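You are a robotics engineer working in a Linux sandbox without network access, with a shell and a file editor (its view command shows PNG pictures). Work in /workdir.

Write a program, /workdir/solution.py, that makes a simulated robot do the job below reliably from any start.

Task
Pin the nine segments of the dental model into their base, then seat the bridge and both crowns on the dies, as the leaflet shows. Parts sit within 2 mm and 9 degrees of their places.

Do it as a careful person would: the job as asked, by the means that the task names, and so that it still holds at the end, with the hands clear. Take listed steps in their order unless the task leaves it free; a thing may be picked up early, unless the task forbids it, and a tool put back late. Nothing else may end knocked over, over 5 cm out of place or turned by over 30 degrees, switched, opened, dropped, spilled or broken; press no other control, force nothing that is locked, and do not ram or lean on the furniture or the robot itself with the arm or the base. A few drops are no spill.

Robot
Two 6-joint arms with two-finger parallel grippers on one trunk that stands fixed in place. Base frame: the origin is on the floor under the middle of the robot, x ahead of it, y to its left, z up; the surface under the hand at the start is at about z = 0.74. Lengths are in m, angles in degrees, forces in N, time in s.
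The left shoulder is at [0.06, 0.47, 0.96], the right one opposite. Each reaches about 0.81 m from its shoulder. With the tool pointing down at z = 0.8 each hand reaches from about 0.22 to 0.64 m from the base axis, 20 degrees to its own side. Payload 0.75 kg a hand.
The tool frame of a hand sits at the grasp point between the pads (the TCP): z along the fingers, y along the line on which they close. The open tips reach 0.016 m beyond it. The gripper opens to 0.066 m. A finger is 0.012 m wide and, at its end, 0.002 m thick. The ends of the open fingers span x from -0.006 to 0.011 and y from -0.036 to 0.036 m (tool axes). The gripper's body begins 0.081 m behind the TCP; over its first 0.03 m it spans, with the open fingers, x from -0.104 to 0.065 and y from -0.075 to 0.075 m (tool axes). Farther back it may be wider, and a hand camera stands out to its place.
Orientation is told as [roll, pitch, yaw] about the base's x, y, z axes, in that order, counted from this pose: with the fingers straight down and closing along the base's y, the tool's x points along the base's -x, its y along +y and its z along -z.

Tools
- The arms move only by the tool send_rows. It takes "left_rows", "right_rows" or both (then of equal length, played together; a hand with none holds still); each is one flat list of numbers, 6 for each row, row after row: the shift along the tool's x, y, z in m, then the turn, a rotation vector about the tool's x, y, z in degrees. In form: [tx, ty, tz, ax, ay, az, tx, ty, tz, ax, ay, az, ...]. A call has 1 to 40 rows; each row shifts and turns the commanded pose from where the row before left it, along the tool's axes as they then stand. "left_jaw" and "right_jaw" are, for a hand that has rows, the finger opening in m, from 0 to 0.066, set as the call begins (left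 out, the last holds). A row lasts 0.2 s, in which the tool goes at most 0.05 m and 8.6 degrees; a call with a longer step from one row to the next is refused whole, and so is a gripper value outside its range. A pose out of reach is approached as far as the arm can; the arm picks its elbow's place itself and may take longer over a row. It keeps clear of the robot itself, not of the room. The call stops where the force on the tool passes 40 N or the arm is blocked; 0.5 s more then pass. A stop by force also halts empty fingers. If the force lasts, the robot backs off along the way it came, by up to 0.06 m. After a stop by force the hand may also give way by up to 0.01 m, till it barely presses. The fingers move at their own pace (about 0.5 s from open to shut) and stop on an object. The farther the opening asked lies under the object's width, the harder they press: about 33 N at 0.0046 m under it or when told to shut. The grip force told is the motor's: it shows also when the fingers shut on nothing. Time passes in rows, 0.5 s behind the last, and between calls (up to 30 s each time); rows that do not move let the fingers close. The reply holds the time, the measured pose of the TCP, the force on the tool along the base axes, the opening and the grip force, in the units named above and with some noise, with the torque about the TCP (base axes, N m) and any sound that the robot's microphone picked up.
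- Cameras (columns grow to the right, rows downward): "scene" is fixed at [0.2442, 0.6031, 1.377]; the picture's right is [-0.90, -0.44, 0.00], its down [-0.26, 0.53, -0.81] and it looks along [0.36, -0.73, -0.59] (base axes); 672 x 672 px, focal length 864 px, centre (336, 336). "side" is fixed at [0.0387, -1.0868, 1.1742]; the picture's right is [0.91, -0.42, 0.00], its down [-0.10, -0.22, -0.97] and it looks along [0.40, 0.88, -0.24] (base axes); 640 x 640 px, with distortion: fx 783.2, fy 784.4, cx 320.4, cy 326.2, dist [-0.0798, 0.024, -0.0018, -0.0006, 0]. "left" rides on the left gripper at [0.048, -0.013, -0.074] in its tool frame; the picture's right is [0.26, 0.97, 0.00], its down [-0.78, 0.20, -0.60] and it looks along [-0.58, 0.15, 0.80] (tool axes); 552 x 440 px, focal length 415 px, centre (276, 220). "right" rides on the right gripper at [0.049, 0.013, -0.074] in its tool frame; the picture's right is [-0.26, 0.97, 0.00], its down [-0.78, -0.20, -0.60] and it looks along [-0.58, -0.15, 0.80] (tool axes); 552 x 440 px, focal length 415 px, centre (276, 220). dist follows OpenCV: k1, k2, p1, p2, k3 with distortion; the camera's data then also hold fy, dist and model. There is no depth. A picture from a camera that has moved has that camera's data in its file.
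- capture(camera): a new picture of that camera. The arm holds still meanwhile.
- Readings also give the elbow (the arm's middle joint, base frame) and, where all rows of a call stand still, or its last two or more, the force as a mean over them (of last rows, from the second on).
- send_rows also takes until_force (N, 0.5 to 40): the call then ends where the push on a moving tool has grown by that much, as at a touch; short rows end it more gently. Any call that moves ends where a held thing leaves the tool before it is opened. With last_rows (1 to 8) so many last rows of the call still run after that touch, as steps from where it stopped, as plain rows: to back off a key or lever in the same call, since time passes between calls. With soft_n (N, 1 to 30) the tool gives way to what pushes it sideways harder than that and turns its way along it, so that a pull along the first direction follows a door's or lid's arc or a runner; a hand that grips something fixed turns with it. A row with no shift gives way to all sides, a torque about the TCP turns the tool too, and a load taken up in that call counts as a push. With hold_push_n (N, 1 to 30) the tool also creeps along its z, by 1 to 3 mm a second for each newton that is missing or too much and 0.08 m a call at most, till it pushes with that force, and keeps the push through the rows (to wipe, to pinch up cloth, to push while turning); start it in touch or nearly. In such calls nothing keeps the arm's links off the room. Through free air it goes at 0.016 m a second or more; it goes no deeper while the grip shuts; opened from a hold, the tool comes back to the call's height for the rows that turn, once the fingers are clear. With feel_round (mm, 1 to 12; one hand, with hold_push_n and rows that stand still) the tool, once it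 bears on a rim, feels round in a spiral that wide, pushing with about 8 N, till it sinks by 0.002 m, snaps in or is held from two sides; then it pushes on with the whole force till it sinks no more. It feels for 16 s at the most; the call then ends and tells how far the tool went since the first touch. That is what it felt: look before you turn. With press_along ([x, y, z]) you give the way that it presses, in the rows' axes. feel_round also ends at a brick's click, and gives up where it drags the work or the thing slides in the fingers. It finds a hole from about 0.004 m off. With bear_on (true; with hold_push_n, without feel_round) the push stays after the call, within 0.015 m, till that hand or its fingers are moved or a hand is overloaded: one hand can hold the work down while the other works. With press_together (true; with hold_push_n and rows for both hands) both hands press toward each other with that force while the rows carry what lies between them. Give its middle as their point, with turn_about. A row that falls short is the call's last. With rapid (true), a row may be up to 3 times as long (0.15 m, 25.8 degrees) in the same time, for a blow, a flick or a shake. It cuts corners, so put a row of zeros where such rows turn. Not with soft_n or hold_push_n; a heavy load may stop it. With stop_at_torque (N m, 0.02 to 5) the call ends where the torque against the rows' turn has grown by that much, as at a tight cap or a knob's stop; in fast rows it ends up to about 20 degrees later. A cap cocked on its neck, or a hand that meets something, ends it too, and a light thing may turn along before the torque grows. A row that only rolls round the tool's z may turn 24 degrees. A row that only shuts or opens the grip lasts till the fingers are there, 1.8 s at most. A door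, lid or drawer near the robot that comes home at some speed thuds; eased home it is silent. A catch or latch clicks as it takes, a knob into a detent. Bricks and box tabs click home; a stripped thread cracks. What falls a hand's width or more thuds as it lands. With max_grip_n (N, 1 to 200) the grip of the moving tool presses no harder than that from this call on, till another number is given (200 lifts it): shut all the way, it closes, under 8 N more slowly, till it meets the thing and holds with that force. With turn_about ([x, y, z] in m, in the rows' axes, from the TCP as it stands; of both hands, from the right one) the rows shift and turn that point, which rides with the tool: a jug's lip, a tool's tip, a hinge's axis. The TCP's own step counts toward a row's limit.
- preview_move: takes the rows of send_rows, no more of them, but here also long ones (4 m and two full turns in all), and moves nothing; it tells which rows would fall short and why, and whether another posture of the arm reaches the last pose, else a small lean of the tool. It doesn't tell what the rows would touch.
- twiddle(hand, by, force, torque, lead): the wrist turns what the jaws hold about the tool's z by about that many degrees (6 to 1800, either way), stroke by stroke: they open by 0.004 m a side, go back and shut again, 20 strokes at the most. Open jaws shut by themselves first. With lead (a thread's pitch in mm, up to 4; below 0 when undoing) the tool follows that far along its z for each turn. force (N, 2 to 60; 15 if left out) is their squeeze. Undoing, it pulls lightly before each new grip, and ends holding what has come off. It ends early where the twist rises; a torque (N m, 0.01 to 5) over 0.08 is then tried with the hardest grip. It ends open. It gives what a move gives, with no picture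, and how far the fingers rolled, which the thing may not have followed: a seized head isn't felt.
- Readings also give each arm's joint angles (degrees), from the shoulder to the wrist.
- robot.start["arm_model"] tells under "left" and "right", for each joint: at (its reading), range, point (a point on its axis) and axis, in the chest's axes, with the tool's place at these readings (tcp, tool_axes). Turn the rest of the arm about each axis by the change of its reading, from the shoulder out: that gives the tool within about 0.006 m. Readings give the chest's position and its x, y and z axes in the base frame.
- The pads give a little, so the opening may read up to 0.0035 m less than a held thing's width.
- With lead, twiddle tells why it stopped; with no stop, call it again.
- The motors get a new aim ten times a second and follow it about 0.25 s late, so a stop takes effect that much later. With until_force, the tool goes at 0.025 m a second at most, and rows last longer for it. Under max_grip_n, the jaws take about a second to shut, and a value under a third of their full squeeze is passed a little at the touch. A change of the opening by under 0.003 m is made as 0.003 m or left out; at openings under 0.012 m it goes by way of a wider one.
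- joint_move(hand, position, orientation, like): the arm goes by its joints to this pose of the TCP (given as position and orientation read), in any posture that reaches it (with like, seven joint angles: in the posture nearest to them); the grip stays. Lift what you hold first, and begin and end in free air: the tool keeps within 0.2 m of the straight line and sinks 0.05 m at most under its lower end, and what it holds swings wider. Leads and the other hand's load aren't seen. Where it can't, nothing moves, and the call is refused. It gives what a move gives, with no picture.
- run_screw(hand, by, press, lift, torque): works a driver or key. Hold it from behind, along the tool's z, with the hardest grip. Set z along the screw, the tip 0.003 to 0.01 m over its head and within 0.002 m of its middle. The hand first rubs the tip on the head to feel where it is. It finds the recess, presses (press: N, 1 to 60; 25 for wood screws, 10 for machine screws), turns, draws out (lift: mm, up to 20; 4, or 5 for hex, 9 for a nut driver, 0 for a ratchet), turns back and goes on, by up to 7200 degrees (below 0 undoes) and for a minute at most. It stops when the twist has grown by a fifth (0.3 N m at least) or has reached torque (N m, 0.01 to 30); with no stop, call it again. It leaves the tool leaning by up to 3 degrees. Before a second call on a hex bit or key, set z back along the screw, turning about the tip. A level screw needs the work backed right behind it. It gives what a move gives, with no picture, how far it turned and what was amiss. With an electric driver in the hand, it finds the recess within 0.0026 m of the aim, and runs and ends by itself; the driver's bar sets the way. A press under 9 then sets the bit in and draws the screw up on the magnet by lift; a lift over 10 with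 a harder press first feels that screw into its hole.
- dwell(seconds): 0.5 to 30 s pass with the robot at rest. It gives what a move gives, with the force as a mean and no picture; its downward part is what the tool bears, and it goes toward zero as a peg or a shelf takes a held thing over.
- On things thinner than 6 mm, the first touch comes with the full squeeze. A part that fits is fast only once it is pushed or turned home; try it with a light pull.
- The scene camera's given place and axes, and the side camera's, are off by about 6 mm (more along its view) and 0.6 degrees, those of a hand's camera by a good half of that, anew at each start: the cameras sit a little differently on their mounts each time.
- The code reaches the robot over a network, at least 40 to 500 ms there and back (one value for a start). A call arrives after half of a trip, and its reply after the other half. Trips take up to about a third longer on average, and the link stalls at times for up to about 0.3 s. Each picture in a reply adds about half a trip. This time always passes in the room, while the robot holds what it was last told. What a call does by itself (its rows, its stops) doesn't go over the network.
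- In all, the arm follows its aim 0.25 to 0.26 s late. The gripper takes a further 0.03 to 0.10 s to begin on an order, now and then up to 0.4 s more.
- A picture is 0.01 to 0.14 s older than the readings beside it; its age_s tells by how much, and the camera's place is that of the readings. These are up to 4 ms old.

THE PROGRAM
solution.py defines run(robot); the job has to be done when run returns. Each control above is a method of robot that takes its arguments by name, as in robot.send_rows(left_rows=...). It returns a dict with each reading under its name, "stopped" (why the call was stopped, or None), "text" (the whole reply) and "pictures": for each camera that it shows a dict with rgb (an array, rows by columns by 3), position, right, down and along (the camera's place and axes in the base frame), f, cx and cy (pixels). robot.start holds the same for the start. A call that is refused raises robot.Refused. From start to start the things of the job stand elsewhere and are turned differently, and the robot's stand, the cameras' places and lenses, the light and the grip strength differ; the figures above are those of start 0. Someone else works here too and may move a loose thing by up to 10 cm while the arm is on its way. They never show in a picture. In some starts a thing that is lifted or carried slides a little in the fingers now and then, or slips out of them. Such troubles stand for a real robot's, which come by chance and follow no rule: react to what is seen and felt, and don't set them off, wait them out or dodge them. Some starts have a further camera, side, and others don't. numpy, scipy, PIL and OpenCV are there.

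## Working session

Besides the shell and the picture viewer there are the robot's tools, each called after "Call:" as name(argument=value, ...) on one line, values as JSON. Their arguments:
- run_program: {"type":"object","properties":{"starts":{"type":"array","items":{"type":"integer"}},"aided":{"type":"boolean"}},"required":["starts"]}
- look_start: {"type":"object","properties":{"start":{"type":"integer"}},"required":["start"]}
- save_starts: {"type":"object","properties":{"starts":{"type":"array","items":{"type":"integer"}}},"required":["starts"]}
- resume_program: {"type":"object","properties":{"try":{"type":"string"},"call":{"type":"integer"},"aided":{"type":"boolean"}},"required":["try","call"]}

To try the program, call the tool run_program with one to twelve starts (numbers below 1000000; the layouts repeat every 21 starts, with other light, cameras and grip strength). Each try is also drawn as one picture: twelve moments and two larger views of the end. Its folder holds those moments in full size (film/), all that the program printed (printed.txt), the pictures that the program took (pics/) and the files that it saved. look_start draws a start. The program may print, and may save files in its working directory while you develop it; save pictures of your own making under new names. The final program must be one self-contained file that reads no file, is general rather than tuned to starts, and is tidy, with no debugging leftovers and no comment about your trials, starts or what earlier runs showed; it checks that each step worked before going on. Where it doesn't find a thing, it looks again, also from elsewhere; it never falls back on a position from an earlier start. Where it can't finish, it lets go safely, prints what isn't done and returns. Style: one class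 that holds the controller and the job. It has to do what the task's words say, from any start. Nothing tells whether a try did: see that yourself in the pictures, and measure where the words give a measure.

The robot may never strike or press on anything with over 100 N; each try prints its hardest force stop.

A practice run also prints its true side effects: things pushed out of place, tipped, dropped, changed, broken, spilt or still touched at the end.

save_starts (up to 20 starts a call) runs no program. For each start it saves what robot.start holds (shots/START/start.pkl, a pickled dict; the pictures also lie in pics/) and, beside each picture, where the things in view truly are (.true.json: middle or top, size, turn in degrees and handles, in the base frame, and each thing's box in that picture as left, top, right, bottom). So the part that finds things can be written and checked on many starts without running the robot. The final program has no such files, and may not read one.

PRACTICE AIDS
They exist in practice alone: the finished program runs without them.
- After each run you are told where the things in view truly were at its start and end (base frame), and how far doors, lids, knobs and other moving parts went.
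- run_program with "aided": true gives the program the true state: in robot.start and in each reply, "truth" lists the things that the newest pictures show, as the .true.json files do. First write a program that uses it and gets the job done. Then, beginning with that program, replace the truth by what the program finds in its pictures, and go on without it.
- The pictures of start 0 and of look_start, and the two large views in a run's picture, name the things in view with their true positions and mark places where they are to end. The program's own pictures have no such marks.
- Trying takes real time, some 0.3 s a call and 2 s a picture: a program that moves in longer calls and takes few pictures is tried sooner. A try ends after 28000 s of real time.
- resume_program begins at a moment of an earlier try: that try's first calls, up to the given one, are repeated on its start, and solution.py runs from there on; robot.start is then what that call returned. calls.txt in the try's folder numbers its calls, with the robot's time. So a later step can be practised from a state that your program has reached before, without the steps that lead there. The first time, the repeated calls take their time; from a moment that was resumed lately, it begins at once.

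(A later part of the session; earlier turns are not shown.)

```bash
cd /workdir && sed -n 480,940p job.py
```

```text
CRUISE, BASE_FOOT, FAR_EDGE = BENCH + 88, 70., 600.
GRIP_FORCE, EMPTY, SUPPORT_WIDTH, AWKWARD = 25., .8, 48., 6.
STROKE, HOVER, DRIFT = 11., 1.4, .27


class Trouble(Exception):
    """A step did not work."""


class DentalJob:
    """The controller of both arms and the job that it does."""

    def __init__(self, robot):
        self.robot = robot
        self.reply = robot.start
        self.random = np.random.default_rng(0)
        self.joints = {hand: read_joints(robot.start, hand) for hand in SIDE}
        self.offsets = {hand: np.zeros(6) for hand in SIDE}
        self.parent, self.local = {}, {}
        self.covariance = np.zeros((6 * len(FRAMES),) * 2)
        self.command, self.mount = {}, {}
        self.leaning = {hand: np.zeros(6) for hand in SIDE}
        self.trail = {hand: np.r_[SAG, FRICTION] for hand in SIDE}
        self.trail_doubt = {hand: np.diag(np.radians([.05] + [.25] * 5 + [.1, .2] + [.1] * 4) ** 2) for hand in SIDE}
        self.done, self.turned = set(), set()
        for hand in SIDE:
            self.mount[hand] = inverse(forward(hand, self.joints[hand])[0]) @ camera_pose(robot.start['pictures'][hand])
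            self.assume(hand, None, np.eye(4), SWAY)
            self.assume(hand + ' camera', hand, self.mount[hand], spread((3, 3, 5), .2))
            self.covariance[SLOT[hand + ' joints'], SLOT[hand + ' joints']] = np.diag(np.radians([1.5, 1, 1, 3, 3, 1.5]) ** 2)

    # ------------------------------------------------------------------------------------ where things are

    def assume(self, name, parent, place, covariance):
        """Forgets what was known of a frame and puts it at a place in its parent."""
        self.parent[name], self.local[name] = parent, place
        self.covariance[SLOT[name]] = self.covariance[:, SLOT[name]] = 0
        self.loosen(name, covariance)

    def loosen(self, name, covariance):
        self.covariance[SLOT[name], SLOT[name]] += covariance

    def slacken(self, name, degrees):
        """Allows for a thing's having turned so far: a support on the bench, a held part mostly about the pads."""
        if name in SUPPORTS:
            self.loosen(name, spread(np.array([.6, .6, 0]) * degrees, .4 * UP * degrees))
        elif self.parent[name] in SIDE:
            to_pads = adjoint(inverse(self.local[name]) @ at(*NIB))
            self.loosen(name, to_pads @ spread(.06 * degrees, PARTS[name].give * degrees * [.4, 1, .4]) @ to_pads.T)
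        else:
            self.loosen(name, spread(.15 * degrees, PARTS[name].give * degrees))

    def world(self, name):
        if name in SIDE:
            return forward(name, self.joints[name] + self.offsets[name])[0] @ self.local[name]
        return self.world(self.parent[name]) @ self.local[name] if self.parent[name] else self.local[name]

    def twists(self, name):
        """How each error of the estimate would move a frame."""
        twists = self.twists(self.parent[name]) if self.parent[name] else np.zeros((6, len(self.covariance)))
        twists[:, SLOT[name]] = adjoint(self.world(name))
        if name in SIDE:
            twists[:, SLOT[name + ' joints']] = forward(name, self.joints[name] + self.offsets[name])[1]
        return twists

    def relative_twists(self, name, viewer):
        return adjoint(inverse(self.world(name))) @ (self.twists(name) - self.twists(viewer))

    def hand_over(self, name, parent):
        """From now on the part moves with another parent."""
        change = np.eye(len(self.covariance))
        change[SLOT[name]] = self.relative_twists(name, parent)
        self.covariance = change @ self.covariance @ change.T
        self.parent[name], self.local[name] = parent, inverse(self.world(parent)) @ self.world(name)

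    def snapshot(self):
        return dict(self.parent), dict(self.local), dict(self.offsets), self.covariance.copy()

    def restore(self, snapshot, correction=None):
        self.parent, self.local, self.offsets, self.covariance = (kept.copy() for kept in snapshot)
        if correction is not None:
            self.local = {name: place @ step(correction[SLOT[name]]) for name, place in self.local.items()}
            self.offsets = {hand: old + correction[SLOT[hand + ' joints']] for hand, old in self.offsets.items()}

    def opening(self, hand):
        return self.reply[hand + '_grip_width'] * 1e3

    def things(self, without=()):
        """(pose, model) of all things that stand somewhere."""
        return [(self.world(name), shape) for name, shape in SHAPES.items()
                if name in self.local and self.parent[name] not in SIDE and name not in without]

    # ---------------------------------------------------------------------------------------------- seeing

    def capture(self, hand):
        shot = self.robot.capture(camera=hand)['pictures'][hand]
        # The camera's place differs a little from the readings. A large difference means that a joint has slipped since.
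        tool, twists, _ = forward(hand, self.joints[hand])
        drift = gap(tool, camera_pose(shot) @ inverse(self.mount[hand]))
        size = np.linalg.norm(drift[:3])
        self.mount[hand] = step(.3 * drift / max(size, 1)) @ self.mount[hand]
        slip = np.clip((size - .8) / .6, 0, 1) * adjoint(tool) @ drift
        self.joints[hand] = self.joints[hand] + np.linalg.lstsq(twists, slip, rcond=None)[0]
        self.loosen(hand, spread(.12, .05))
        return SimpleNamespace(hand=hand, camera=hand + ' camera', image=shot['rgb'].astype(np.float32), focal=shot['f'],
                               centre=np.array([shot['cx'], shot['cy']]) - .5, size=np.array(shot['rgb'].shape[1::-1]))

    def outline(self, picture, names):
        """Points where the named things' outlines should show in the picture, and the change of colour there."""
        scene = [(name, self.world(name), shape) for name, shape in SHAPES.items() if name in self.local]
        for hand in SIDE:
            body = fingers if hand == picture.hand else whole_hand
            scene += [(hand, *piece) for piece in body(self.world(hand), self.opening(hand))]
        camera = self.world(picture.camera)
        found = []
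        for number, (name, place, shape) in enumerate(scene):
            if name in names:
                view = inverse(camera) @ place
                points, turn = put(view, shape.points), view[:3, :3].T
                facing = [(points * (normals @ turn)).sum(1) < 0 for normals in (shape.normals, shape.next_normals)]
                rim = (facing[0] != facing[1]) & (points[:, 2] > 30) & in_view(picture, project(picture, points))
                if name in SIDE:
                    rim &= shape.points[:, 2] > -20
                points, runs = points[rim], shape.runs[rim] @ turn
                across = np.cross(points, runs)
                across *= np.sign((across * ((shape.normals + shape.next_normals)[rim] @ turn)).sum(1))[:, None]
                lengths = np.linalg.norm(project(picture, points + runs) - project(picture, points), axis=1)
                found.append(np.c_[points, across, lengths, np.full(len(points), number), shape.owners[rim]])
        found = np.vstack(found)
        points, across, owners = found[:, :3], found[:, 3:6], found[:, 7:].astype(int)
        across = across / (np.linalg.norm(across[:, :2], axis=1, keepdims=True) + 1e-9)
        pixels, normals = project(picture, points), across[:, :2]
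        probes = np.vstack([pixels + normals * out for out in (-2.5, -.4, 2.)])
        hits, tints = cast([body[1:] for body in scene], camera[:3, 3], rays_through(picture, probes) @ camera[:3, :3].T)
        hits, tints = hits.reshape(3, -1, 2), tints.reshape(3, -1, 4)
        hiding = np.array([name in SIDE and name not in names for name, _, _ in scene] + [False])
        change = np.c_[(tints[1] - tints[2])[:, :3], tints[1:, :, 3].max(0)]
        keep = (hits[1] == owners).all(1) & ~hiding[hits[..., 0]].any(0) & (tints[1] != tints[2]).any(1)
        points, across = points[keep], across[keep]
        slopes = picture.focal / points[:, 2:] * across @ camera[:3, :3].T
        return SimpleNamespace(
            names=np.array([name for name, _, _ in scene])[owners[keep, 0]], points=put(camera, points),
            pixels=pixels[keep], normals=normals[keep], weights=np.minimum(found[keep, 6] / 2, 1),
            tints=(change[keep] / np.abs(change[keep]).sum(1, keepdims=True) ** .5).astype(np.float32),
            slopes=np.c_[slopes, np.cross(put(camera, points), slopes)])

    def search(self, names, pictures):
        """A correction that brings the first named thing, with those on it, near its outline in the pictures."""
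        place = self.world(names[0])
        twists = self.relative_twists(names[0], pictures[0].camera)
        root = np.linalg.cholesky(twists @ self.covariance @ twists.T + spread(.01, .01))
        views, stiffness = [], np.zeros((6, 6))
        for picture in pictures:
            outline = self.outline(picture, names)
            if len(outline.points):
                some = self.random.choice(len(outline.points), 160, p=outline.weights / outline.weights.sum())
                to_camera, points = inverse(self.world(picture.camera)), outline.points[some]
                pixels = outline.pixels[some]
                moves = np.array([project(picture, put(to_camera, points + twist[:3] + np.cross(twist[3:], points))) - pixels
                                  for twist in (adjoint(place) @ root).T * .01]) / .01
                views.append((picture, pixels, outline.normals[some], outline.tints[some], moves.astype(np.float32)))
                stiffness += np.einsum('ink,jnk->ij', moves, moves) / 160 / len(pictures)
        widest = np.sqrt(np.linalg.eigvalsh(stiffness)[-1])
        guesses = self.random.standard_normal((int(np.clip(400 * widest, 600, 9000)), 6)) * 1.5
        guesses[0] = 0
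        for radius in (7, 5, 3.5, 2.5, 2, 1.5, 1.5)[0 if widest > 8 else 2:]:
            scores = -.004 * (guesses ** 2).sum(1)
            for picture, pixels, normals, tints, moves in views:
                image = cv2.GaussianBlur(picture.image, (0, 0), radius / 2.5)
                moved = pixels + np.tensordot(guesses, moves, 1)
                inner, outer = (colours_at(image, moved + normals * out) for out in (-radius, radius))
                contrast = agreement(inner - outer, tints) / ((inner + outer) @ np.full(3, 1 / 6, np.float32) + 25)
                scores += (np.tanh(contrast / .3).clip(-.3) * in_view(picture, moved, 0)).mean(1) / len(views)
            best = guesses[np.argsort(-scores)[:40]]
            scatter = np.linalg.cholesky(np.linalg.inv(2 * np.eye(6) + stiffness / (.4 * radius) ** 2))
            guesses = np.vstack([best, np.repeat(best, 20, 0) + self.random.standard_normal((800, 6)) @ scatter.T])
        return self.covariance @ twists.T @ np.linalg.solve(root.T, best[0])

    def shown(self, names, pictures):
        """The share of the named things' outlines that the pictures show where they are expected."""
        found = total = 0.
        for picture in pictures:
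            outline = self.outline(picture, names)
            if len(outline.points):
                misses, sharp = find_edges(picture, outline.pixels, outline.normals, outline.tints, 2)
                found += outline.weights @ (sharp & (np.abs(misses) < 1))
                total += outline.weights.sum()
        return found / max(total, 20)

    def weigh_edges(self, picture, names, reach, correction):
        """What the edges near the outlines tell of the estimate's errors: an information matrix and vector."""
        information, pull = np.zeros_like(self.covariance), np.zeros(len(self.covariance))
        outline = self.outline(picture, names)
        if not len(outline.points):
            return information, pull
        misses, sharp = find_edges(picture, outline.pixels, outline.normals, outline.tints, reach)
        weights = outline.weights * sharp / (1 + (misses / (.3 * reach + .1)) ** 2) ** 2 / .5 ** 2
        for name in set(outline.names):
            mine = outline.names == name
            rows = outline.slopes[mine] @ (self.twists(name) - self.twists(picture.camera))
            # Blur and tint may swell or shift an outline as a whole, which tells nothing of its pose.
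            bias = np.c_[np.ones(mine.sum()), outline.normals[mine]]
            weighted = weights[mine, None] * bias
            taken_up = np.linalg.solve(bias.T @ weighted + np.diag(np.array([.3, .15, .15]) ** -2), weighted.T)
            weighing = weights[mine] * rows.T - rows.T @ weighted @ taken_up
            information += weighing @ rows
            pull += weighing @ (misses[mine] + rows @ correction)
        return information, pull

    def observe(self, name, *pictures, least=.5):
        """Fits a thing, and the parts on it, to the pictures. Returns the share of the outline that was found;
        with less than the least share the estimate stays as it was and 0 is returned."""
        names = [name] + [part for part in PARTS if self.parent.get(part) == name]
        before = self.snapshot()
        correction = self.search(names, pictures)
        for reach in (4, 3, 2, 2, 2):
            self.restore(before, correction)
            information, pull = map(sum, zip(*(self.weigh_edges(each, names, reach, correction) for each in pictures)))
            covariance = np.linalg.solve(np.eye(len(pull)) + self.covariance @ information, self.covariance)
            correction = covariance @ pull
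        self.restore(before, correction)
        self.covariance = (covariance + covariance.T) / 2
        share = self.shown(names, pictures)
        if share < least:
            self.restore(before)
        return share * (share >= least)

    def best_fit(self, name, pictures, suppose, options, least=.5, enough=.8, handicap=0.):
        """Supposes one option after another and fits a thing to the pictures, till a fit is good enough. Keeps the
        best fit, giving later ones a handicap, and returns its share."""
        before = self.snapshot()
        best = -np.inf, 0., before
        for number, option in enumerate(options):
            self.restore(before)
            suppose(option)
            share = self.observe(name, *pictures, least=least)
            if share and share - handicap * number > best[0]:
                best = share - handicap * number, share, self.snapshot()
            if share > enough:
                break
        self.restore(best[2])
        return best[1]

    def follow(self, name, pictures):
        """Fits a thing to the pictures; if they don't agree well, allows for its having moved farther."""
        if name in SUPPORTS:
            limits = dict(least=.4, enough=.6, handicap=.09)
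        else:
            limits = dict(least=.3, enough=.7, handicap=.08) if PARTS[name].dies else dict(handicap=.035)
        return self.best_fit(name, pictures, lambda degrees: self.slacken(name, degrees), (0, 5, 14), **limits)

    def stump_shows(self, die, picture):
        """Tells whether the colour of a die's stump is seen where a crown should hide it."""
        shape, camera = SHAPES[die], self.world(picture.camera)
        points = put(self.world(die), (shape.points[shape.owners == len(shape.solids) - 1] + shape.solids[-1].centre) / 2)
        colours = np.log(colours_at(picture.image, project(picture, put(inverse(camera), points))[None])[0] + 10)
        return np.mean(agreement(colours - colours.mean(1, keepdims=True), np.array(shape.solids[-1].tint)) > .3) > .4

    def likely_places(self, name, picture):
        """Where a support's footprint shows best in the picture, laid flat on the bench."""
        support, cell = SUPPORTS[name], 2.5
        solid = support.shape.solids[0]
        x, y = np.meshgrid(np.arange(240, 800, cell), np.arange(-500, 500, cell), indexing='ij')
        camera = self.world(picture.camera)
        points = np.dstack([x, y, np.full(x.shape, support.top + solid.corners[:, 2].mean())])
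        pixels = project(picture, put(inverse(camera), points))
        rays = unit(points.reshape(-1, 3) - camera[:3, 3])
        hits, _ = cast(fingers(self.world(picture.hand), self.opening(picture.hand)), camera[:3, 3], rays)
        seen = cv2.erode((in_view(picture, pixels) & (hits[:, 0] < 0).reshape(x.shape)).astype(np.float32), np.ones((5, 5)))
        flat = colours_at(cv2.GaussianBlur(picture.image, (0, 0), .8), pixels)
        level = np.log(flat + 10) @ np.float32(support.hue)
        around = cv2.blur(level * seen, (13, 13)) / (cv2.blur(seen, (13, 13)) + 1e-3)
        level = np.tanh((level - around) / .25) * seen
        scores = []
        for yaw in support.yaws:
            kernel = np.zeros((91, 91), np.float32)
            corners = put(at(0, 0, 0, yaw), solid.corners)[:, 1::-1] / cell + 45
            border = cv2.convexHull(corners.round().astype(np.int32))
            cv2.drawContours(kernel, [border], 0, 1, 2 if name == 'base' else cv2.FILLED)
            scores.append(cv2.filter2D(level.astype(np.float32), -1, kernel - cv2.blur(kernel, (9, 9))))
        best, turned = np.max(scores, 0), np.argmax(scores, 0)
        if name != 'base':
            best[y * SIDE[support.hand] < -40] = 0
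        for other in SUPPORTS.keys() & self.local.keys() - {name}:
            best[covers(SHAPES[other], put(inverse(self.world(other)), points))] = 0
        for _ in range(7):
            spot = np.unravel_index(best.argmax(), best.shape)
            best[np.hypot(x - x[spot], y - y[spot]) < 25] = 0
            yield at(x[spot], y[spot], support.top, support.yaws[turned[spot]])

    def spot(self, name, picture):
        """Looks for a support all over the picture."""
        def suppose(place):
            for part_name, part in PARTS.items():
                if part.support == name and part_name not in self.local:
                    self.assume(part_name, name, part.slot, IN_SLOT)
            self.assume(name, None, place, spread((25, 25, .5), (.1, .1, 5)))
            # The place was taken from this picture, so it shares the camera's error.
            twists = self.relative_twists(name, picture.camera)
            sight = unit(put(inverse(place), self.world(picture.camera)[:3, 3]))
            rows = np.vstack([np.cross(sight, np.eye(3)) @ twists[:3], twists[5] * 100])
            gain = self.covariance @ rows.T @ np.linalg.inv(rows @ self.covariance @ rows.T + 5 ** 2 * np.eye(4))
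            self.covariance -= gain @ rows @ self.covariance
        return self.best_fit(name, [picture], suppose, list(self.likely_places(name, picture)), least=.6)

    # ---------------------------------------------------------------------------------------------- moving

    def note(self, reply):
        """Takes in new readings. What was learnt of an arm in one posture fades as it moves to another."""
        self.reply = reply
        for hand in SIDE:
            joints = read_joints(reply, hand)
            travel, self.joints[hand] = np.abs(joints - self.joints[hand]), joints
            keep = np.exp(-max(travel.sum() - .006, 0) / 3)
            self.local[hand] = step(keep * gap(np.eye(4), self.local[hand]))
            self.covariance[SLOT[hand]] *= keep
            self.covariance[:, SLOT[hand]] *= keep
            self.loosen(hand, (1 - keep ** 2) * SWAY)
            self.trail_doubt[hand] += np.diag(min(travel.max(), .4) ** 1.4 * np.r_[.004, [.016] * 5, [.004] * 6]) ** 2

    def joints_for(self, hand, tool):
        """The readings at which the tool truly has this pose."""
        joints = solve_arm(hand, tool @ inverse(self.local[hand]))
        if joints is None:
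            raise Trouble(f'a pose is out of the {hand} arm\'s reach')
        return joints - self.offsets[hand]

    def lead(self, hand, goal, ways):
        """The command that holds the joints at a goal against their weight, and against friction along the ways."""
        command = goal + trail_terms(hand, goal, ways) @ self.trail[hand]
        command[2] = max(command[2], np.radians(14))
        return command

    def learn_trail(self, hand, start, ways):
        """Notes how far the joints that slid stayed behind their command."""
        joints, doubt = self.joints[hand], self.trail_doubt[hand]
        rows = trail_terms(hand, joints, ways)
        surprise = solve_arm(hand, self.command[hand]) - joints - rows @ self.trail[hand]
        slid = (np.abs(ways) == 1) & ((ways * (joints - start) > np.radians(.15)) | (ways * surprise > 0))
        tool, twists, _ = forward(hand, joints)
        scatter = np.linalg.solve(adjoint(inverse(tool)) @ twists, spread(.45, .2) ** .5)[slid]
        rows, noise = rows[slid], scatter @ scatter.T + np.radians(.025) ** 2 * np.eye(slid.sum())
        gain = doubt @ rows.T @ np.linalg.inv(rows @ doubt @ rows.T + noise)
        self.trail[hand] += gain @ surprise[slid]
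        doubt -= gain @ rows @ doubt

    def order(self, control, **arguments):
        """Calls one of the robot's controls and takes in its reply."""
        try:
            self.note(control(**arguments))
        except self.robot.Refused as refusal:
            raise Trouble(f'a move was refused ({refusal})') from None
        if self.reply['stopped']:
            raise Trouble(f'a move was stopped ({self.reply["stopped"]})')

    def set_jaws(self, hand, opening, rows=3, **options):
        self.order(self.robot.send_rows, **{hand + '_rows': [0.] * 6 * rows, hand + '_jaw': opening / 1e3}, **options)

    def command_joints(self, hand, joints):
        tool = forward(hand, joints)[0]
        position = (tool[:3, 3] / 1e3).round(4).tolist()
        orientation = Rotation.from_matrix(tool[:3, :3] @ DOWN).as_euler('xyz', degrees=True).round(1).tolist()
        self.command[hand] = tool_from(position, orientation)
        self.order(self.robot.joint_move, hand=hand, position=position, orientation=orientation,
                   like=np.insert(np.degrees(joints), 2, 0).tolist())

    def swing(self, hand, tool):
        """A move by the joints through free air."""
        goal = self.joints_for(hand, tool)
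        self.leaning[hand] = np.sign(goal - self.joints[hand])
        self.command_joints(hand, self.lead(hand, goal, self.leaning[hand]))

    def move(self, hand, tool, learn=False):
        """A short straight move. Where the shoulder has to turn back, the joints first take up their slack, so that
        all set off together."""
        start, goal = self.joints[hand], self.joints_for(hand, tool)
        ways = np.clip((goal - start) / DECISIVE * 8, -1, 1)
        if ways[1] * self.leaning[hand][1] < -.5:
            self.command_joints(hand, self.lead(hand, start, ways * [.5, .75, .2, 0, 0, 0]))
        self.command_joints(hand, self.lead(hand, goal, ways))
        self.leaning[hand] = ways
        if learn:
            self.learn_trail(hand, start, ways)

    def turn_joints(self, hand, turns):
        """Turns some joints a little. The others get a command amid their friction, where its scatter is not felt."""
        self.leaning[hand] = np.where(turns, np.sign(turns), -.2 * self.leaning[hand])
        self.command_joints(hand, self.lead(hand, self.joints[hand] + turns, self.leaning[hand]))

    def rates(self, hand, point):
        """How a point of the hand moves and turns with each joint."""
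        return adjoint(at(*-point)) @ forward(hand, self.joints[hand] + self.offsets[hand])[1]

    def way_up(self, hand, tool, pivot, rise):
        """The tool's twist for a rise of the pivot, with just so much of a turn about it that no joint rests on
        the way: a resting joint sticks, and would keep its error."""
        turns = np.radians(.4) * np.array(list(product(range(-6, 7), repeat=3)))
        ways = np.c_[np.tile(rise, (len(turns), 1)), turns] @ adjoint(at(*pivot)).T
        least = np.abs(ways @ np.linalg.inv(forward(hand, self.joints_for(hand, tool))[1]).T / DECISIVE).min(1)
        best = np.argmax(least.clip(max=1.3) - 10 * np.linalg.norm(turns, axis=1))
        return adjoint(inverse(tool)) @ ways[best]

    def stroke(self, hand, tool, way):
        """Goes up the way and down it to a pose. Like strokes trail alike, so each teaches the next."""
        self.move(hand, tool @ step(way), learn=np.linalg.norm(gap(self.world(hand), tool)[:3]) < 5)
        self.move(hand, tool, learn=True)
        return np.linalg.norm(put(self.world(hand), NIB) - put(tool, NIB))

    def lift(self, hand, height):
        start = self.world(hand)
        for rise in (12, height):
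            self.move(hand, within_reach(hand, raised(start, rise), 4))

    def apart(self, hand, tools, other_tool):
        """The least room between the hands, truly and by their readings, which the robot's own guard goes by."""
        def read(side, tool):
            return forward(side, self.joints_for(side, tool))[0]
        room = np.inf
        for mine, other in ((tools, other_tool), ([read(hand, tool) for tool in tools], read(OTHER[hand], other_tool))):
            body = [piece for tool in mine for piece in whole_hand(tool, 30)]
            room = min(room, clearance(body, cloud(whole_hand(other, 66), 6)))
        return room

    def route(self, hand, tool):
        """Stops on a way to a pose that leads over the top of everything on the bench."""
        def high(place):
            return within_reach(hand, raised(place, max(0., CRUISE + self.hanging(hand) - put(place, NIB)[2])), 12)
        start = self.world(hand)
        first, last = (self.joints_for(hand, high(place)) + self.offsets[hand] for place in (start, tool))
        count = int(np.degrees(np.abs(last - first) * [1, 1, 1, 1, 1, .5]).max() / 22) + 1
        stops = [high(forward(hand, joints)[0] @ self.local[hand]) for joints in np.linspace(first, last, count + 1)]
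        rising, sinking = stops[0][2, 3] > start[2, 3] + 8, stops[-1][2, 3] > tool[2, 3] + 8
        return stops[:int(rising)] + stops[1:count + int(sinking)] + [tool]

    def travel(self, hand, tool, opening=None):
        """Goes to a pose and sets the jaws on the way; the other hand makes way if need be."""
        stops, other = self.route(hand, tool), OTHER[hand]
        if clearance([piece for stop in stops for piece in whole_hand(stop, 66)],
                     cloud(whole_hand(self.world(other), 66), 6)) < 18:
            for stop in self.route(other, self.lookout(other)):
                self.swing(other, stop)
        for stop in stops[:-1]:
            self.swing(hand, stop)
        if opening is not None and abs(opening - self.opening(hand)) > 3:
            self.set_jaws(hand, opening)
        self.swing(hand, tool)
        self.order(self.robot.dwell, seconds=.5)

    def hanging(self, hand):
        """How far a held part reaches below the fingers."""
        held = [(self.world(name), SHAPES[name]) for name in PARTS if self.parent.get(name) == hand]
        return put(self.world(hand), NIB)[2] - cloud(held)[:, 2].min() - 6 if held else 0.

    # -------------------------------------------------------------------------------------------- planning

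    def looking_at(self, hand, target, azimuth, tilt, distance, low=8.):
        """The tool pose that shows the target a little beyond the middle of the picture, clear of the fingers."""
        ahead = put(self.local[hand + ' camera'], distance * np.array([0, -np.sin(np.radians(low)), np.cos(np.radians(low))]))
        tools = [pose(rotation, target - rotation @ ahead) for rotation in (aimed(azimuth, lean) for lean in range(tilt, 46, 3))]
        return next((tool for tool in tools if reach_left(hand, tool) > 25), tools[-1])
```

```bash
cd /workdir && sed -n 940,1390p job.py
```

```text
    def strain(self, hand, tools):
        """A cost that rises toward the ends of the arm's reach and the wrist's straight posture."""
        cost = 0.
        for tool in tools:
            joints = solve_arm(hand, tool) if reach_left(hand, tool) > 3 else None
            if joints is None:
                return np.inf
            _, upper, bend, _, wrist, roll = np.degrees(joints - self.offsets[hand])
            if upper > 67 or bend < 18 or abs(roll) > 160:
                return np.inf
            cost = max(cost, 60 / reach_left(hand, tool) + max(0., 25 - wrist) / 4 + max(0., upper - 63) / 3)
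        return cost

    def grips(self, name, source):
        """(cost, tool pose in the part's axes) of the grips that reach both the source and the seat, best first."""
        part, hand, seat = PARTS[name], PARTS[name].hand, self.world('base') @ PARTS[name].seat
        options = []
        for azimuth, tilt in product(range(0, 360, 5), range(25, 61, 5)):
            rotation = aimed(azimuth, tilt)
            for hold in part.holds:
                grip = pose(rotation, hold - rotation @ NIB)
                if min(reach_left(hand, place @ grip) for place in (source, seat)) < 3:
                    break
                cost = self.strain(hand, [raised(place @ grip, z) for place in (source, seat) for z in (0, 40)])
                options.append((cost + abs(tilt - 32) / 12 + max(tilt - 45, 0) ** 2 / 25 + np.hypot(*hold[:2]) / 10, grip))
        return sorted(options, key=lambda option: option[0])

    def plan_grip(self, name):
        """The best way to hold a part for both taking and setting it; its cost is infinite if there is none."""
        part = PARTS[name]
        source, seat = self.world(name), self.world('base') @ part.seat
        points = cloud(self.things(without=[name]), 2)
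        best = SimpleNamespace(cost=np.inf, grip=None)
        for cost, grip in self.grips(name, source):
            if cost >= best.cost:
                break
            middle, width, skew = pinch(part.shape.points, grip)
            cost += (max(skew, pinch(part.shape.points, raised(grip, -.7))[2]) / 8) ** 2
            if cost >= best.cost or width < 2:
                continue
            grip = grip @ at(0, middle, 0)
            wide = loosened(width) if self.parent[name] == 'base' else width + 15
            cost += max(release_height(seat @ grip, width, points) - 1, 0) * 6 / part.depth
            if (cost < best.cost and overlap(fingers(source @ grip, wide), points, .5) < 0
                    and all(overlap([(place @ grip, PALM)], points, 6) < 0 for place in (source, seat))):
                best = SimpleNamespace(cost=cost, grip=grip, width=width, wide=wide)
        return best

    def plan_turn(self, name):
        """A place for a support, a little turned and shifted, at which its parts are best in reach, and a grip
        across the support that brings it there."""
        hand, shape, start = SUPPORTS[name].hand, SHAPES[name], self.world(name)
        parts = [part for part in PARTS if self.parent[part] == name]
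        others = self.things(without=[name, *parts])

        def room(place):
            points = put(place, shape.points[::3])
            from_foot = np.linalg.norm((points - self.world('base')[:3, 3])[:, :2], axis=1).min() - BASE_FOOT
            return np.minimum([clearance(others, points), from_foot, FAR_EDGE - points[:, 0].max()], 15)
        options = []
        for turn, (x, y) in product((-20, -10, 0, 10, 20), product((-22, 0, 22), repeat=2)):
            place = at(x, y, 0) @ start @ at(0, 0, 0, turn)
            if np.all(room(place) >= room(start)):
                costs = [(self.grips(part, place @ self.local[part]) or [[np.inf]])[0][0] for part in parts]
                options.append((sum(costs) + abs(turn) / 50 + np.hypot(x, y) / 100, place))
        points = cloud(others, 3)
        handles = [at(0, 0, BENCH + 3 - start[2, 3]) @ pose(aimed(azimuth, tilt)) @ at(*-NIB)
                   for azimuth, tilt in product((0, 180), (15, 25, 35))]
        for cost, place in sorted(options, key=lambda option: option[0]):
            strains = [self.strain(hand, [raised(each @ handle, z) for each in (start, place) for z in (0, 40)])
                       if all(overlap(whole_hand(each @ handle, 66), points, 2) < 0 for each in (start, place)) else np.inf
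                       for handle in handles]
            if cost + min(strains) < np.inf:
                return place, handles[np.argmin(strains)]
        self.turned.add(name)
        raise Trouble(f'there is no better place for the {name}')

    def plan_watch(self, name, tool):
        """A pose for the free hand from which it sees the part go into its seat."""
        part, hand = PARTS[name], OTHER[PARTS[name].hand]
        seat = self.world('base') @ part.seat
        target = put(seat, (0, 0, 8))
        points = cloud(self.things(), 6)
        first_sight = unit(put(tool @ self.local[part.hand + ' camera'], (0, 0, 0)) - target)
        marks = put(raised(seat, part.depth / 2), part.shape.points[part.shape.points[:, 2] >= 0][::25])
        screens = self.things() + whole_hand(raised(tool, part.depth / 2), 8) + [(raised(seat, part.depth / 2), part.shape)]
        options = []
        for azimuth, tilt, distance in product(range(5, 96, 15), (5, 18, 30), (190, 230, 280, 340)):
            watch = self.looking_at(hand, target, -SIDE[hand] * azimuth, tilt, distance)
            eye = put(watch @ self.local[hand + ' camera'], (0, 0, 0))
            options.append((distance / 100 + self.strain(hand, [watch]) / 4 + 4 * (unit(eye - target) @ first_sight) ** 2, watch, eye))
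        best = np.inf, None
        for cost, watch, eye in sorted(options, key=lambda option: option[0]):
            if cost >= best[0]:
                break
            if (overlap(whole_hand(watch, 66), points, 18) < 0
                    and self.apart(part.hand, [tool, raised(tool, 45)], watch) > 28):
                cost += 4 * np.mean(cast(screens, eye, unit(marks - eye))[0][:, 0] != len(screens) - 1)
                best = min(best, (cost, watch), key=lambda option: option[0])
        if best[1] is None:
            raise Trouble(f'there is no place from which to watch the {name}')
        return best[1]

    # --------------------------------------------------------------------------------------------- the work

    def lookout(self, hand, number=0):
        """Poses high over a hand's side of the bench."""
        x, y, azimuth = ((500, 210, -5), (520, 90, 25), (450, 300, -20), (600, 200, 15))[number]
        return self.looking_at(hand, np.array([x, y * SIDE[hand], BENCH]), -SIDE[hand] * azimuth, -5, 420, low=3)

    def find(self, name, hand=None, first=0):
        """Looks for a support from one lookout after another."""
        hand = hand or SUPPORTS[name].hand
        for number in np.roll(range(4), -first):
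            self.travel(hand, self.lookout(hand, number), 66)
            if self.spot(name, self.capture(hand)):
                return
        raise Trouble(f'the {name} is not to be seen')

    def calibrate(self, hand):
        """Finds how a hand's camera sits, from the outline of the fingers."""
        for number, opening in enumerate((30, 44, 20, 36)):
            self.travel(hand, self.lookout(hand, number), opening)
            if self.best_fit(hand, [self.capture(hand)], lambda _: None, range(4), least=.82, enough=1):
                return
        raise Trouble(f'the {hand} camera does not show the fingers')

    def prepare(self):
        """Calibrates the hand cameras on the fingers and the arms on the base, and finds all things."""
        for hand in SIDE:
            self.calibrate(hand)
        self.find('base', first=1)
        for hand in ('right', 'left'):
            for azimuth, tilt, distance in ((35, 5, 260), (70, 25, 170), (20, 22, 170)):
                self.travel(hand, self.looking_at(hand, self.world('base')[:3, 3], -SIDE[hand] * azimuth, tilt, distance), 66)
                self.observe('base', self.capture(hand))
            for name, support in SUPPORTS.items():
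                if name != 'base' and support.hand == hand:
                    self.find(name)

    def approach(self, hand, target, azimuth=None):
        """Brings a hand's camera near a point: from an azimuth if that is in easy reach, else from the shoulder."""
        azimuths = [np.degrees(np.arctan2(*(target - shoulder(hand))[1::-1]))]
        tools = [self.looking_at(hand, target, each, 12, 190) for each in [azimuth] * (azimuth is not None) + azimuths]
        self.travel(hand, next((tool for tool in tools if self.strain(hand, [tool]) < np.inf), tools[-1]), 60)

    def sees(self, name):
        """Measures a standing part, and what it stands on, with its hand's camera; tells whether it is there."""
        pictures = [self.capture(PARTS[name].hand)]
        return self.follow(self.parent[name], pictures) > 0 and self.shown([name], pictures) > .35

    def look_at_part(self, name):
        if not self.sees(name):
            raise Trouble(f'the {name} is not where it was')

    def look_over(self, name):
        """Takes a near look at a part and plans its grip. A support that has been moved is looked for anew."""
        hand, support = PARTS[name].hand, self.parent[name]
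        for again in (False, True):
            if support != 'base':
                if again:
                    self.find(support)
                self.slacken(support, 2.5)
            grip = self.plan_grip(name).grip
            azimuth = None if grip is None else np.degrees(np.arctan2(*(self.world(name) @ grip)[1::-1, 2]))
            self.approach(hand, put(self.world(name), 10 * UP), azimuth)
            if self.sees(name):
                return self.plan_grip(name)
        raise Trouble(f'the {name} is not where it was')

    def turn_support(self, name):
        """Takes a support across its width and slides it to a handier place."""
        hand, start = SUPPORTS[name].hand, self.world(name)
        place, handle = self.plan_turn(name)
        self.travel(hand, raised(start @ handle, 45), 66)
        if not self.follow(name, [self.capture(hand)]):
            raise Trouble(f'the {name} is not where it was')
        start = self.world(name)
        for height in (20, 5, 0):
            self.move(hand, raised(start @ handle, height), learn=True)
        self.turn_joints(hand, np.zeros(6))
        self.set_jaws(hand, 0, rows=6, max_grip_n=GRIP_FORCE)
        if abs(self.opening(hand) - SUPPORT_WIDTH) < 5:
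            self.turned.add(name)
            self.assume(name, None, place, spread((4, 4, .5), (.1, .1, 3)))
            for share in (.25, .5, .75, 1):
                self.move(hand, start @ step(gap(start, place) * share) @ handle)
        self.set_jaws(hand, 66)
        self.lift(hand, 45)

    def close_on(self, name, plan):
        """Brings the open fingers to a part's hold and shuts them on it."""
        hand = PARTS[name].hand
        self.travel(hand, raised(self.world(name) @ plan.grip, 16), plan.wide)
        self.look_at_part(name)
        way = self.way_up(hand, self.world(name) @ plan.grip, put(self.world(name) @ plan.grip, NIB), 7 * UP)
        self.stroke(hand, raised(self.world(name) @ plan.grip, 4), way)
        self.look_at_part(name)
        extra, allowance = 0., np.zeros(3)
        for _ in range(7):
            for _ in range(5):
                if self.stroke(hand, at(*allowance + extra * UP) @ self.world(name) @ plan.grip, way) < .75:
                    break
            self.turn_joints(hand, np.zeros(6))
            self.look_at_part(name)
            tool = raised(self.world(name) @ plan.grip, extra)
            miss = put(self.world(hand), NIB) - put(tool, NIB)
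            print('   grip miss', miss)
            if np.linalg.norm(miss) < 1.3 and abs(miss[2]) < .7 and abs(miss @ tool[:3, 1]) < .9:
                self.set_jaws(hand, 0, rows=6, max_grip_n=GRIP_FORCE)
                print('   width', self.opening(hand), plan.width, 0)
                if EMPTY < self.opening(hand) < plan.width + .2:
                    return
                # Jaws that stay too wide have caught something under the hold.
                extra += .5 * (self.opening(hand) > EMPTY)
                self.set_jaws(hand, plan.wide)
                self.slacken(name, 2)
            allowance = np.clip(allowance - .5 * miss, -1, 1)
        raise Trouble(f'the fingers get no hold on the {name}')

    def take(self, name):
        """Picks a part up."""
        hand, support = PARTS[name].hand, self.parent[name]
        plan = self.look_over(name)
        print('   cost', plan.cost)
        if plan.cost > AWKWARD and support != 'base' and support not in self.turned:
            self.turn_support(support)
            plan = self.look_over(name)
        if plan.cost == np.inf:
            raise Trouble(f'there is no way to hold the {name}')
        self.close_on(name, plan)
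        self.hand_over(name, hand)
        self.loosen(name, spread(.6, .3))
        self.slacken(name, 3)
        self.lift(hand, 30)
        if self.opening(hand) < EMPTY or not self.follow(name, [self.capture(hand)]):
            raise Trouble(f'the {name} is not in the hand')

    def seat_of(self, name):
        """Where a part is to end; crowns follow their dies, which have some play."""
        shifts = [put(self.world(die), stump(die)) - put(self.seat_of(die), stump(die)) for die in PARTS[name].dies]
        return at(*np.mean(shifts or [np.zeros(3)], 0)) @ self.world('base') @ PARTS[name].seat

    def look_at_seat(self, name, degrees):
        """Measures a part and the base with both cameras. Returns the part's twist from its seat."""
        pictures = [self.capture(hand) for hand in (PARTS[name].hand, OTHER[PARTS[name].hand])]
        self.slacken(name, degrees)
        for picture in pictures[::-1]:
            self.observe('base', picture)
        if not self.follow(name, pictures):
            raise Trouble(f'the {name} is not to be seen at its seat')
        twist = gap(self.seat_of(name), self.world(name))
        print('   at seat', twist[:3], np.degrees(twist[3:]))
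        return twist

    def away(self, name):
        """The direction in which a part's seat is free."""
        return self.seat_of(name)[:3, 0] * PARTS[name].free_side

    def tool_over_seat(self, name, height, aside=0.):
        """The tool pose that holds a part over its seat, so far away from the segment before it."""
        return at(*(height * UP + aside * self.away(name))) @ self.seat_of(name) @ inverse(self.local[name])

    def feet_errors(self, name):
        """How far a held part's pins or mouths are from the middles of what takes them."""
        return put(self.world(name), PARTS[name].feet) - put(raised(self.seat_of(name), PARTS[name].depth), PARTS[name].feet)

    def slant(self, name):
        """Where a held part goes for each mm that it sinks by the shoulder alone, and that joint's turn for it."""
        rate = self.rates(PARTS[name].hand, put(self.world(name), PARTS[name].feet[0]))[:3, 1]
        return rate / -rate[2], -1 / rate[2]

    def aim(self, name, nudge):
        """Strokes down to just over the seat till the part would go in by the shoulder alone; tells whether it would."""
        part, hand = PARTS[name], PARTS[name].hand
        mouth = put(self.seat_of(name), part.feet.mean(0) + part.depth * UP)
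        way = self.way_up(hand, self.tool_over_seat(name, part.depth), mouth, STROKE * (UP + DRIFT * self.away(name)))
        margin, looked = 4., False
        for count in range(24):
            slant = self.slant(name)[0]
            tool = at(*(nudge - slant * (HOVER + .5))) @ self.tool_over_seat(name, part.depth - .5 + margin, .15 + .6 * margin)
            error = self.stroke(hand, tool, way)
            if not margin and (not looked or error > 2):
                self.look_at_seat(name, 2)
                self.order(self.robot.dwell, seconds=.5)
                looked = True
            errors = self.feet_errors(name)
            height = errors[0, 2]
            misses = np.linalg.norm((errors + slant * (height + .5) - nudge - .15 * self.away(name))[:, :2], axis=1)
            print('   aim', margin, (errors + slant * (height + .5) - nudge).ravel()[:2], misses, 'height %.1f' % height)
            if not margin and height < 3 and misses[0] < .4 + .01 * count and misses.max() < .6 + .01 * count:
                return True
            margin = min(error, 4) * (error > 1.5)
        return False

    def enter(self, name):
        """Lowers an aimed part by the shoulder alone, a path that is known exactly; tells whether it went in."""
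        for _ in range(3):
            height = self.feet_errors(name)[0, 2]
            self.turn_joints(PARTS[name].hand, np.eye(6)[1] * self.slant(name)[1] * (height + 2.5))
            now = self.feet_errors(name)[0, 2]
            print('   enter', self.feet_errors(name).ravel())
            if now < -1.3 or height - now < .3 and now < .2:
                break
        self.look_at_seat(name, 2)
        return self.feet_errors(name)[0, 2] < -1

    def sink(self, name):
        """Lowers an entered part as far as the fingers have room; tells whether it is deep enough to be let go."""
        part, hand = PARTS[name], PARTS[name].hand
        room = release_height(self.tool_over_seat(name, 0), self.opening(hand) + PAD_GIVE, cloud(self.things(), 2))
        lowest = np.clip(room, .3 * part.depth, .5 * part.depth)
        print('   room', room)
        for _ in range(3):
            twist = gap(self.seat_of(name), self.world(name))
            if twist[2] < lowest + 1:
                break
            held = put(self.world(hand), NIB)
            shift = put(self.tool_over_seat(name, lowest), NIB) - held
            rates = self.rates(hand, held)[:3, 1:3]
            self.turn_joints(hand, np.r_[0, np.linalg.lstsq(rates, shift, rcond=None)[0], 0, 0, 0])
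            if twist[2] - self.look_at_seat(name, 2)[2] < .4:
                break
        twist = gap(self.seat_of(name), self.world(name))
        return twist[2] < .68 * part.depth and np.degrees(np.linalg.norm(twist[3:])) < 10

    def set_down(self, name):
        part, hand = PARTS[name], PARTS[name].hand
        self.travel(OTHER[hand], self.plan_watch(name, self.tool_over_seat(name, 0)), 66)
        self.travel(hand, self.tool_over_seat(name, part.depth + 22, 5))
        for attempt in range(8):
            self.look_at_seat(name, 3)
            nudge = .4 * (attempt > 1) * np.array([np.cos(2.4 * attempt), np.sin(2.4 * attempt), 0])
            if self.aim(name, nudge) and self.enter(name) and self.sink(name):
                break
            height = gap(self.seat_of(name), self.world(name))[2]
            if height < part.depth - 2:
                self.move(hand, raised(self.world(hand), part.depth + 2 - height))
            self.move(hand, at(*(18 * UP + 4 * self.away(name))) @ self.world(hand))
        else:
            raise Trouble(f'the {name} does not go in')
        print('   free', gap(self.seat_of(name), self.world(name))[2])
        self.hand_over(name, 'base')
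        self.set_jaws(hand, loosened(self.opening(hand) + PAD_GIVE))
        self.lift(hand, 30)
        self.set_jaws(hand, 40)

    def is_seated(self, name):
        """Has the watching hand look where a part that was let go over its seat has come to rest."""
        part, last = PARTS[name], self.local[name]
        pictures = [self.capture(OTHER[part.hand])]
        self.assume(name, 'base', part.seat, spread(3, 5))
        self.observe('base', *pictures)
        guesses = [(part.seat, spread((.4, .4, .6), 1.5)), (last, spread((1, 1, 3), 4 * part.give)),
                   (last, spread(3, 12 * part.give))]
        limits = dict(least=.25, enough=.6, handicap=.25) if part.dies else dict(handicap=.07)
        if (not self.best_fit(name, pictures, lambda guess: self.assume(name, 'base', *guess), guesses, **limits)
                or any(self.stump_shows(die, *pictures) for die in part.dies)):
            raise Trouble(f'the {name} is not to be seen at its seat')
        twist = gap(self.seat_of(name), self.world(name))
        print('   SEATED', name, twist[:3], np.degrees(twist[3:]))
        return np.linalg.norm(twist[:3]) < 1.6 and np.degrees(np.linalg.norm(twist[3:])) < 7.5

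    def press(self, name):
        """Pushes a part that stands proud home with the shut fingers."""
        hand, corners = PARTS[name].hand, PARTS[name].shape.points
        top = corners[corners[:, 2] > corners[:, 2].max() - 1.5]
        top = top[np.linalg.norm(top - top.mean(0), axis=1).argmin()] if np.ptp(top[:, 0]) > 12 else top.mean(0)
        touch, home = (at(*put(place, top) - put(self.world(hand), NIB)) @ self.world(hand)
                       for place in (self.world(name), self.seat_of(name)))
        self.set_jaws(hand, 0)
        for tool in (raised(touch, 10), raised(touch, 4), raised(home, -2)):
            self.move(hand, tool)
        self.lift(hand, 35)
        self.set_jaws(hand, 40)

    def recover(self, name):
        """Gets the hand clear after a step that did not work, and finds out where the part is."""
        part, hand = PARTS[name], PARTS[name].hand
        held = self.parent[name] == hand and self.opening(hand) > EMPTY
        if not held:
            self.set_jaws(hand, max(self.opening(hand), 14))
        if put(self.world(hand), NIB)[2] < CRUISE:
            self.lift(hand, 30)
        if held:
            self.slacken(name, 10)
            self.follow(name, [self.capture(hand)])
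        elif self.parent[name] != part.support:
            self.assume(name, part.support, part.slot, IN_SLOT)

    def fit(self, name):
        """Brings a part into its seat, going on from wherever a step that did not work has left it."""
        upset = False
        for _ in range(6):
            try:
                if upset:
                    self.recover(name)
                upset = False
                if self.parent[name] not in SIDE:
                    self.take(name)
                self.set_down(name)
                seated = self.is_seated(name)
                if not seated and np.hypot(*gap(self.seat_of(name), self.world(name))[:2]) < 2.5:
                    self.press(name)
                    seated = self.is_seated(name)
                if seated:
                    self.assume(name, 'base', PARTS[name].seat, IN_SEAT)
                    self.done.add(name)
                    return
            except Trouble as trouble:
                print(f'Trying again: {trouble}.')
                upset = True
        raise Trouble(f'the {name} could not be fitted')

    def withdraw(self, hand):
        """Lays down what a hand still holds, and takes the hand clear."""
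        for name in PARTS:
            if self.parent.get(name) == hand and self.opening(hand) > EMPTY:
                over = at(*self.world(PARTS[name].support)[:3, 3] - self.world(name)[:3, 3]) @ self.world(hand)
                over = within_reach(hand, over, 20)
                body = whole_hand(over, 30) + [(over @ self.local[name], SHAPES[name])]
                rest = raised(over, overlap(body, cloud(self.things()), 1))
                self.travel(hand, raised(rest, 15))
                self.move(hand, rest)
                self.hand_over(name, PARTS[name].support)
                self.set_jaws(hand, 30)
        self.travel(hand, self.lookout(hand), 66)

    def run(self):
        try:
            self.prepare()
            for name in PARTS:
                self.fit(name)
        except Trouble as trouble:
            print(f'Giving up: {trouble}.')
        for hand in SIDE:
            try:
                self.withdraw(hand)
            except Trouble as trouble:
                print(f'The {hand} hand is not clear: {trouble}.')
        missing = [name for name in PARTS if name not in self.done]
        print('Not done: ' + ', '.join(missing) + '.' if missing else 'All twelve parts are seated.')


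def run(robot):
    DentalJob(robot).run()
```

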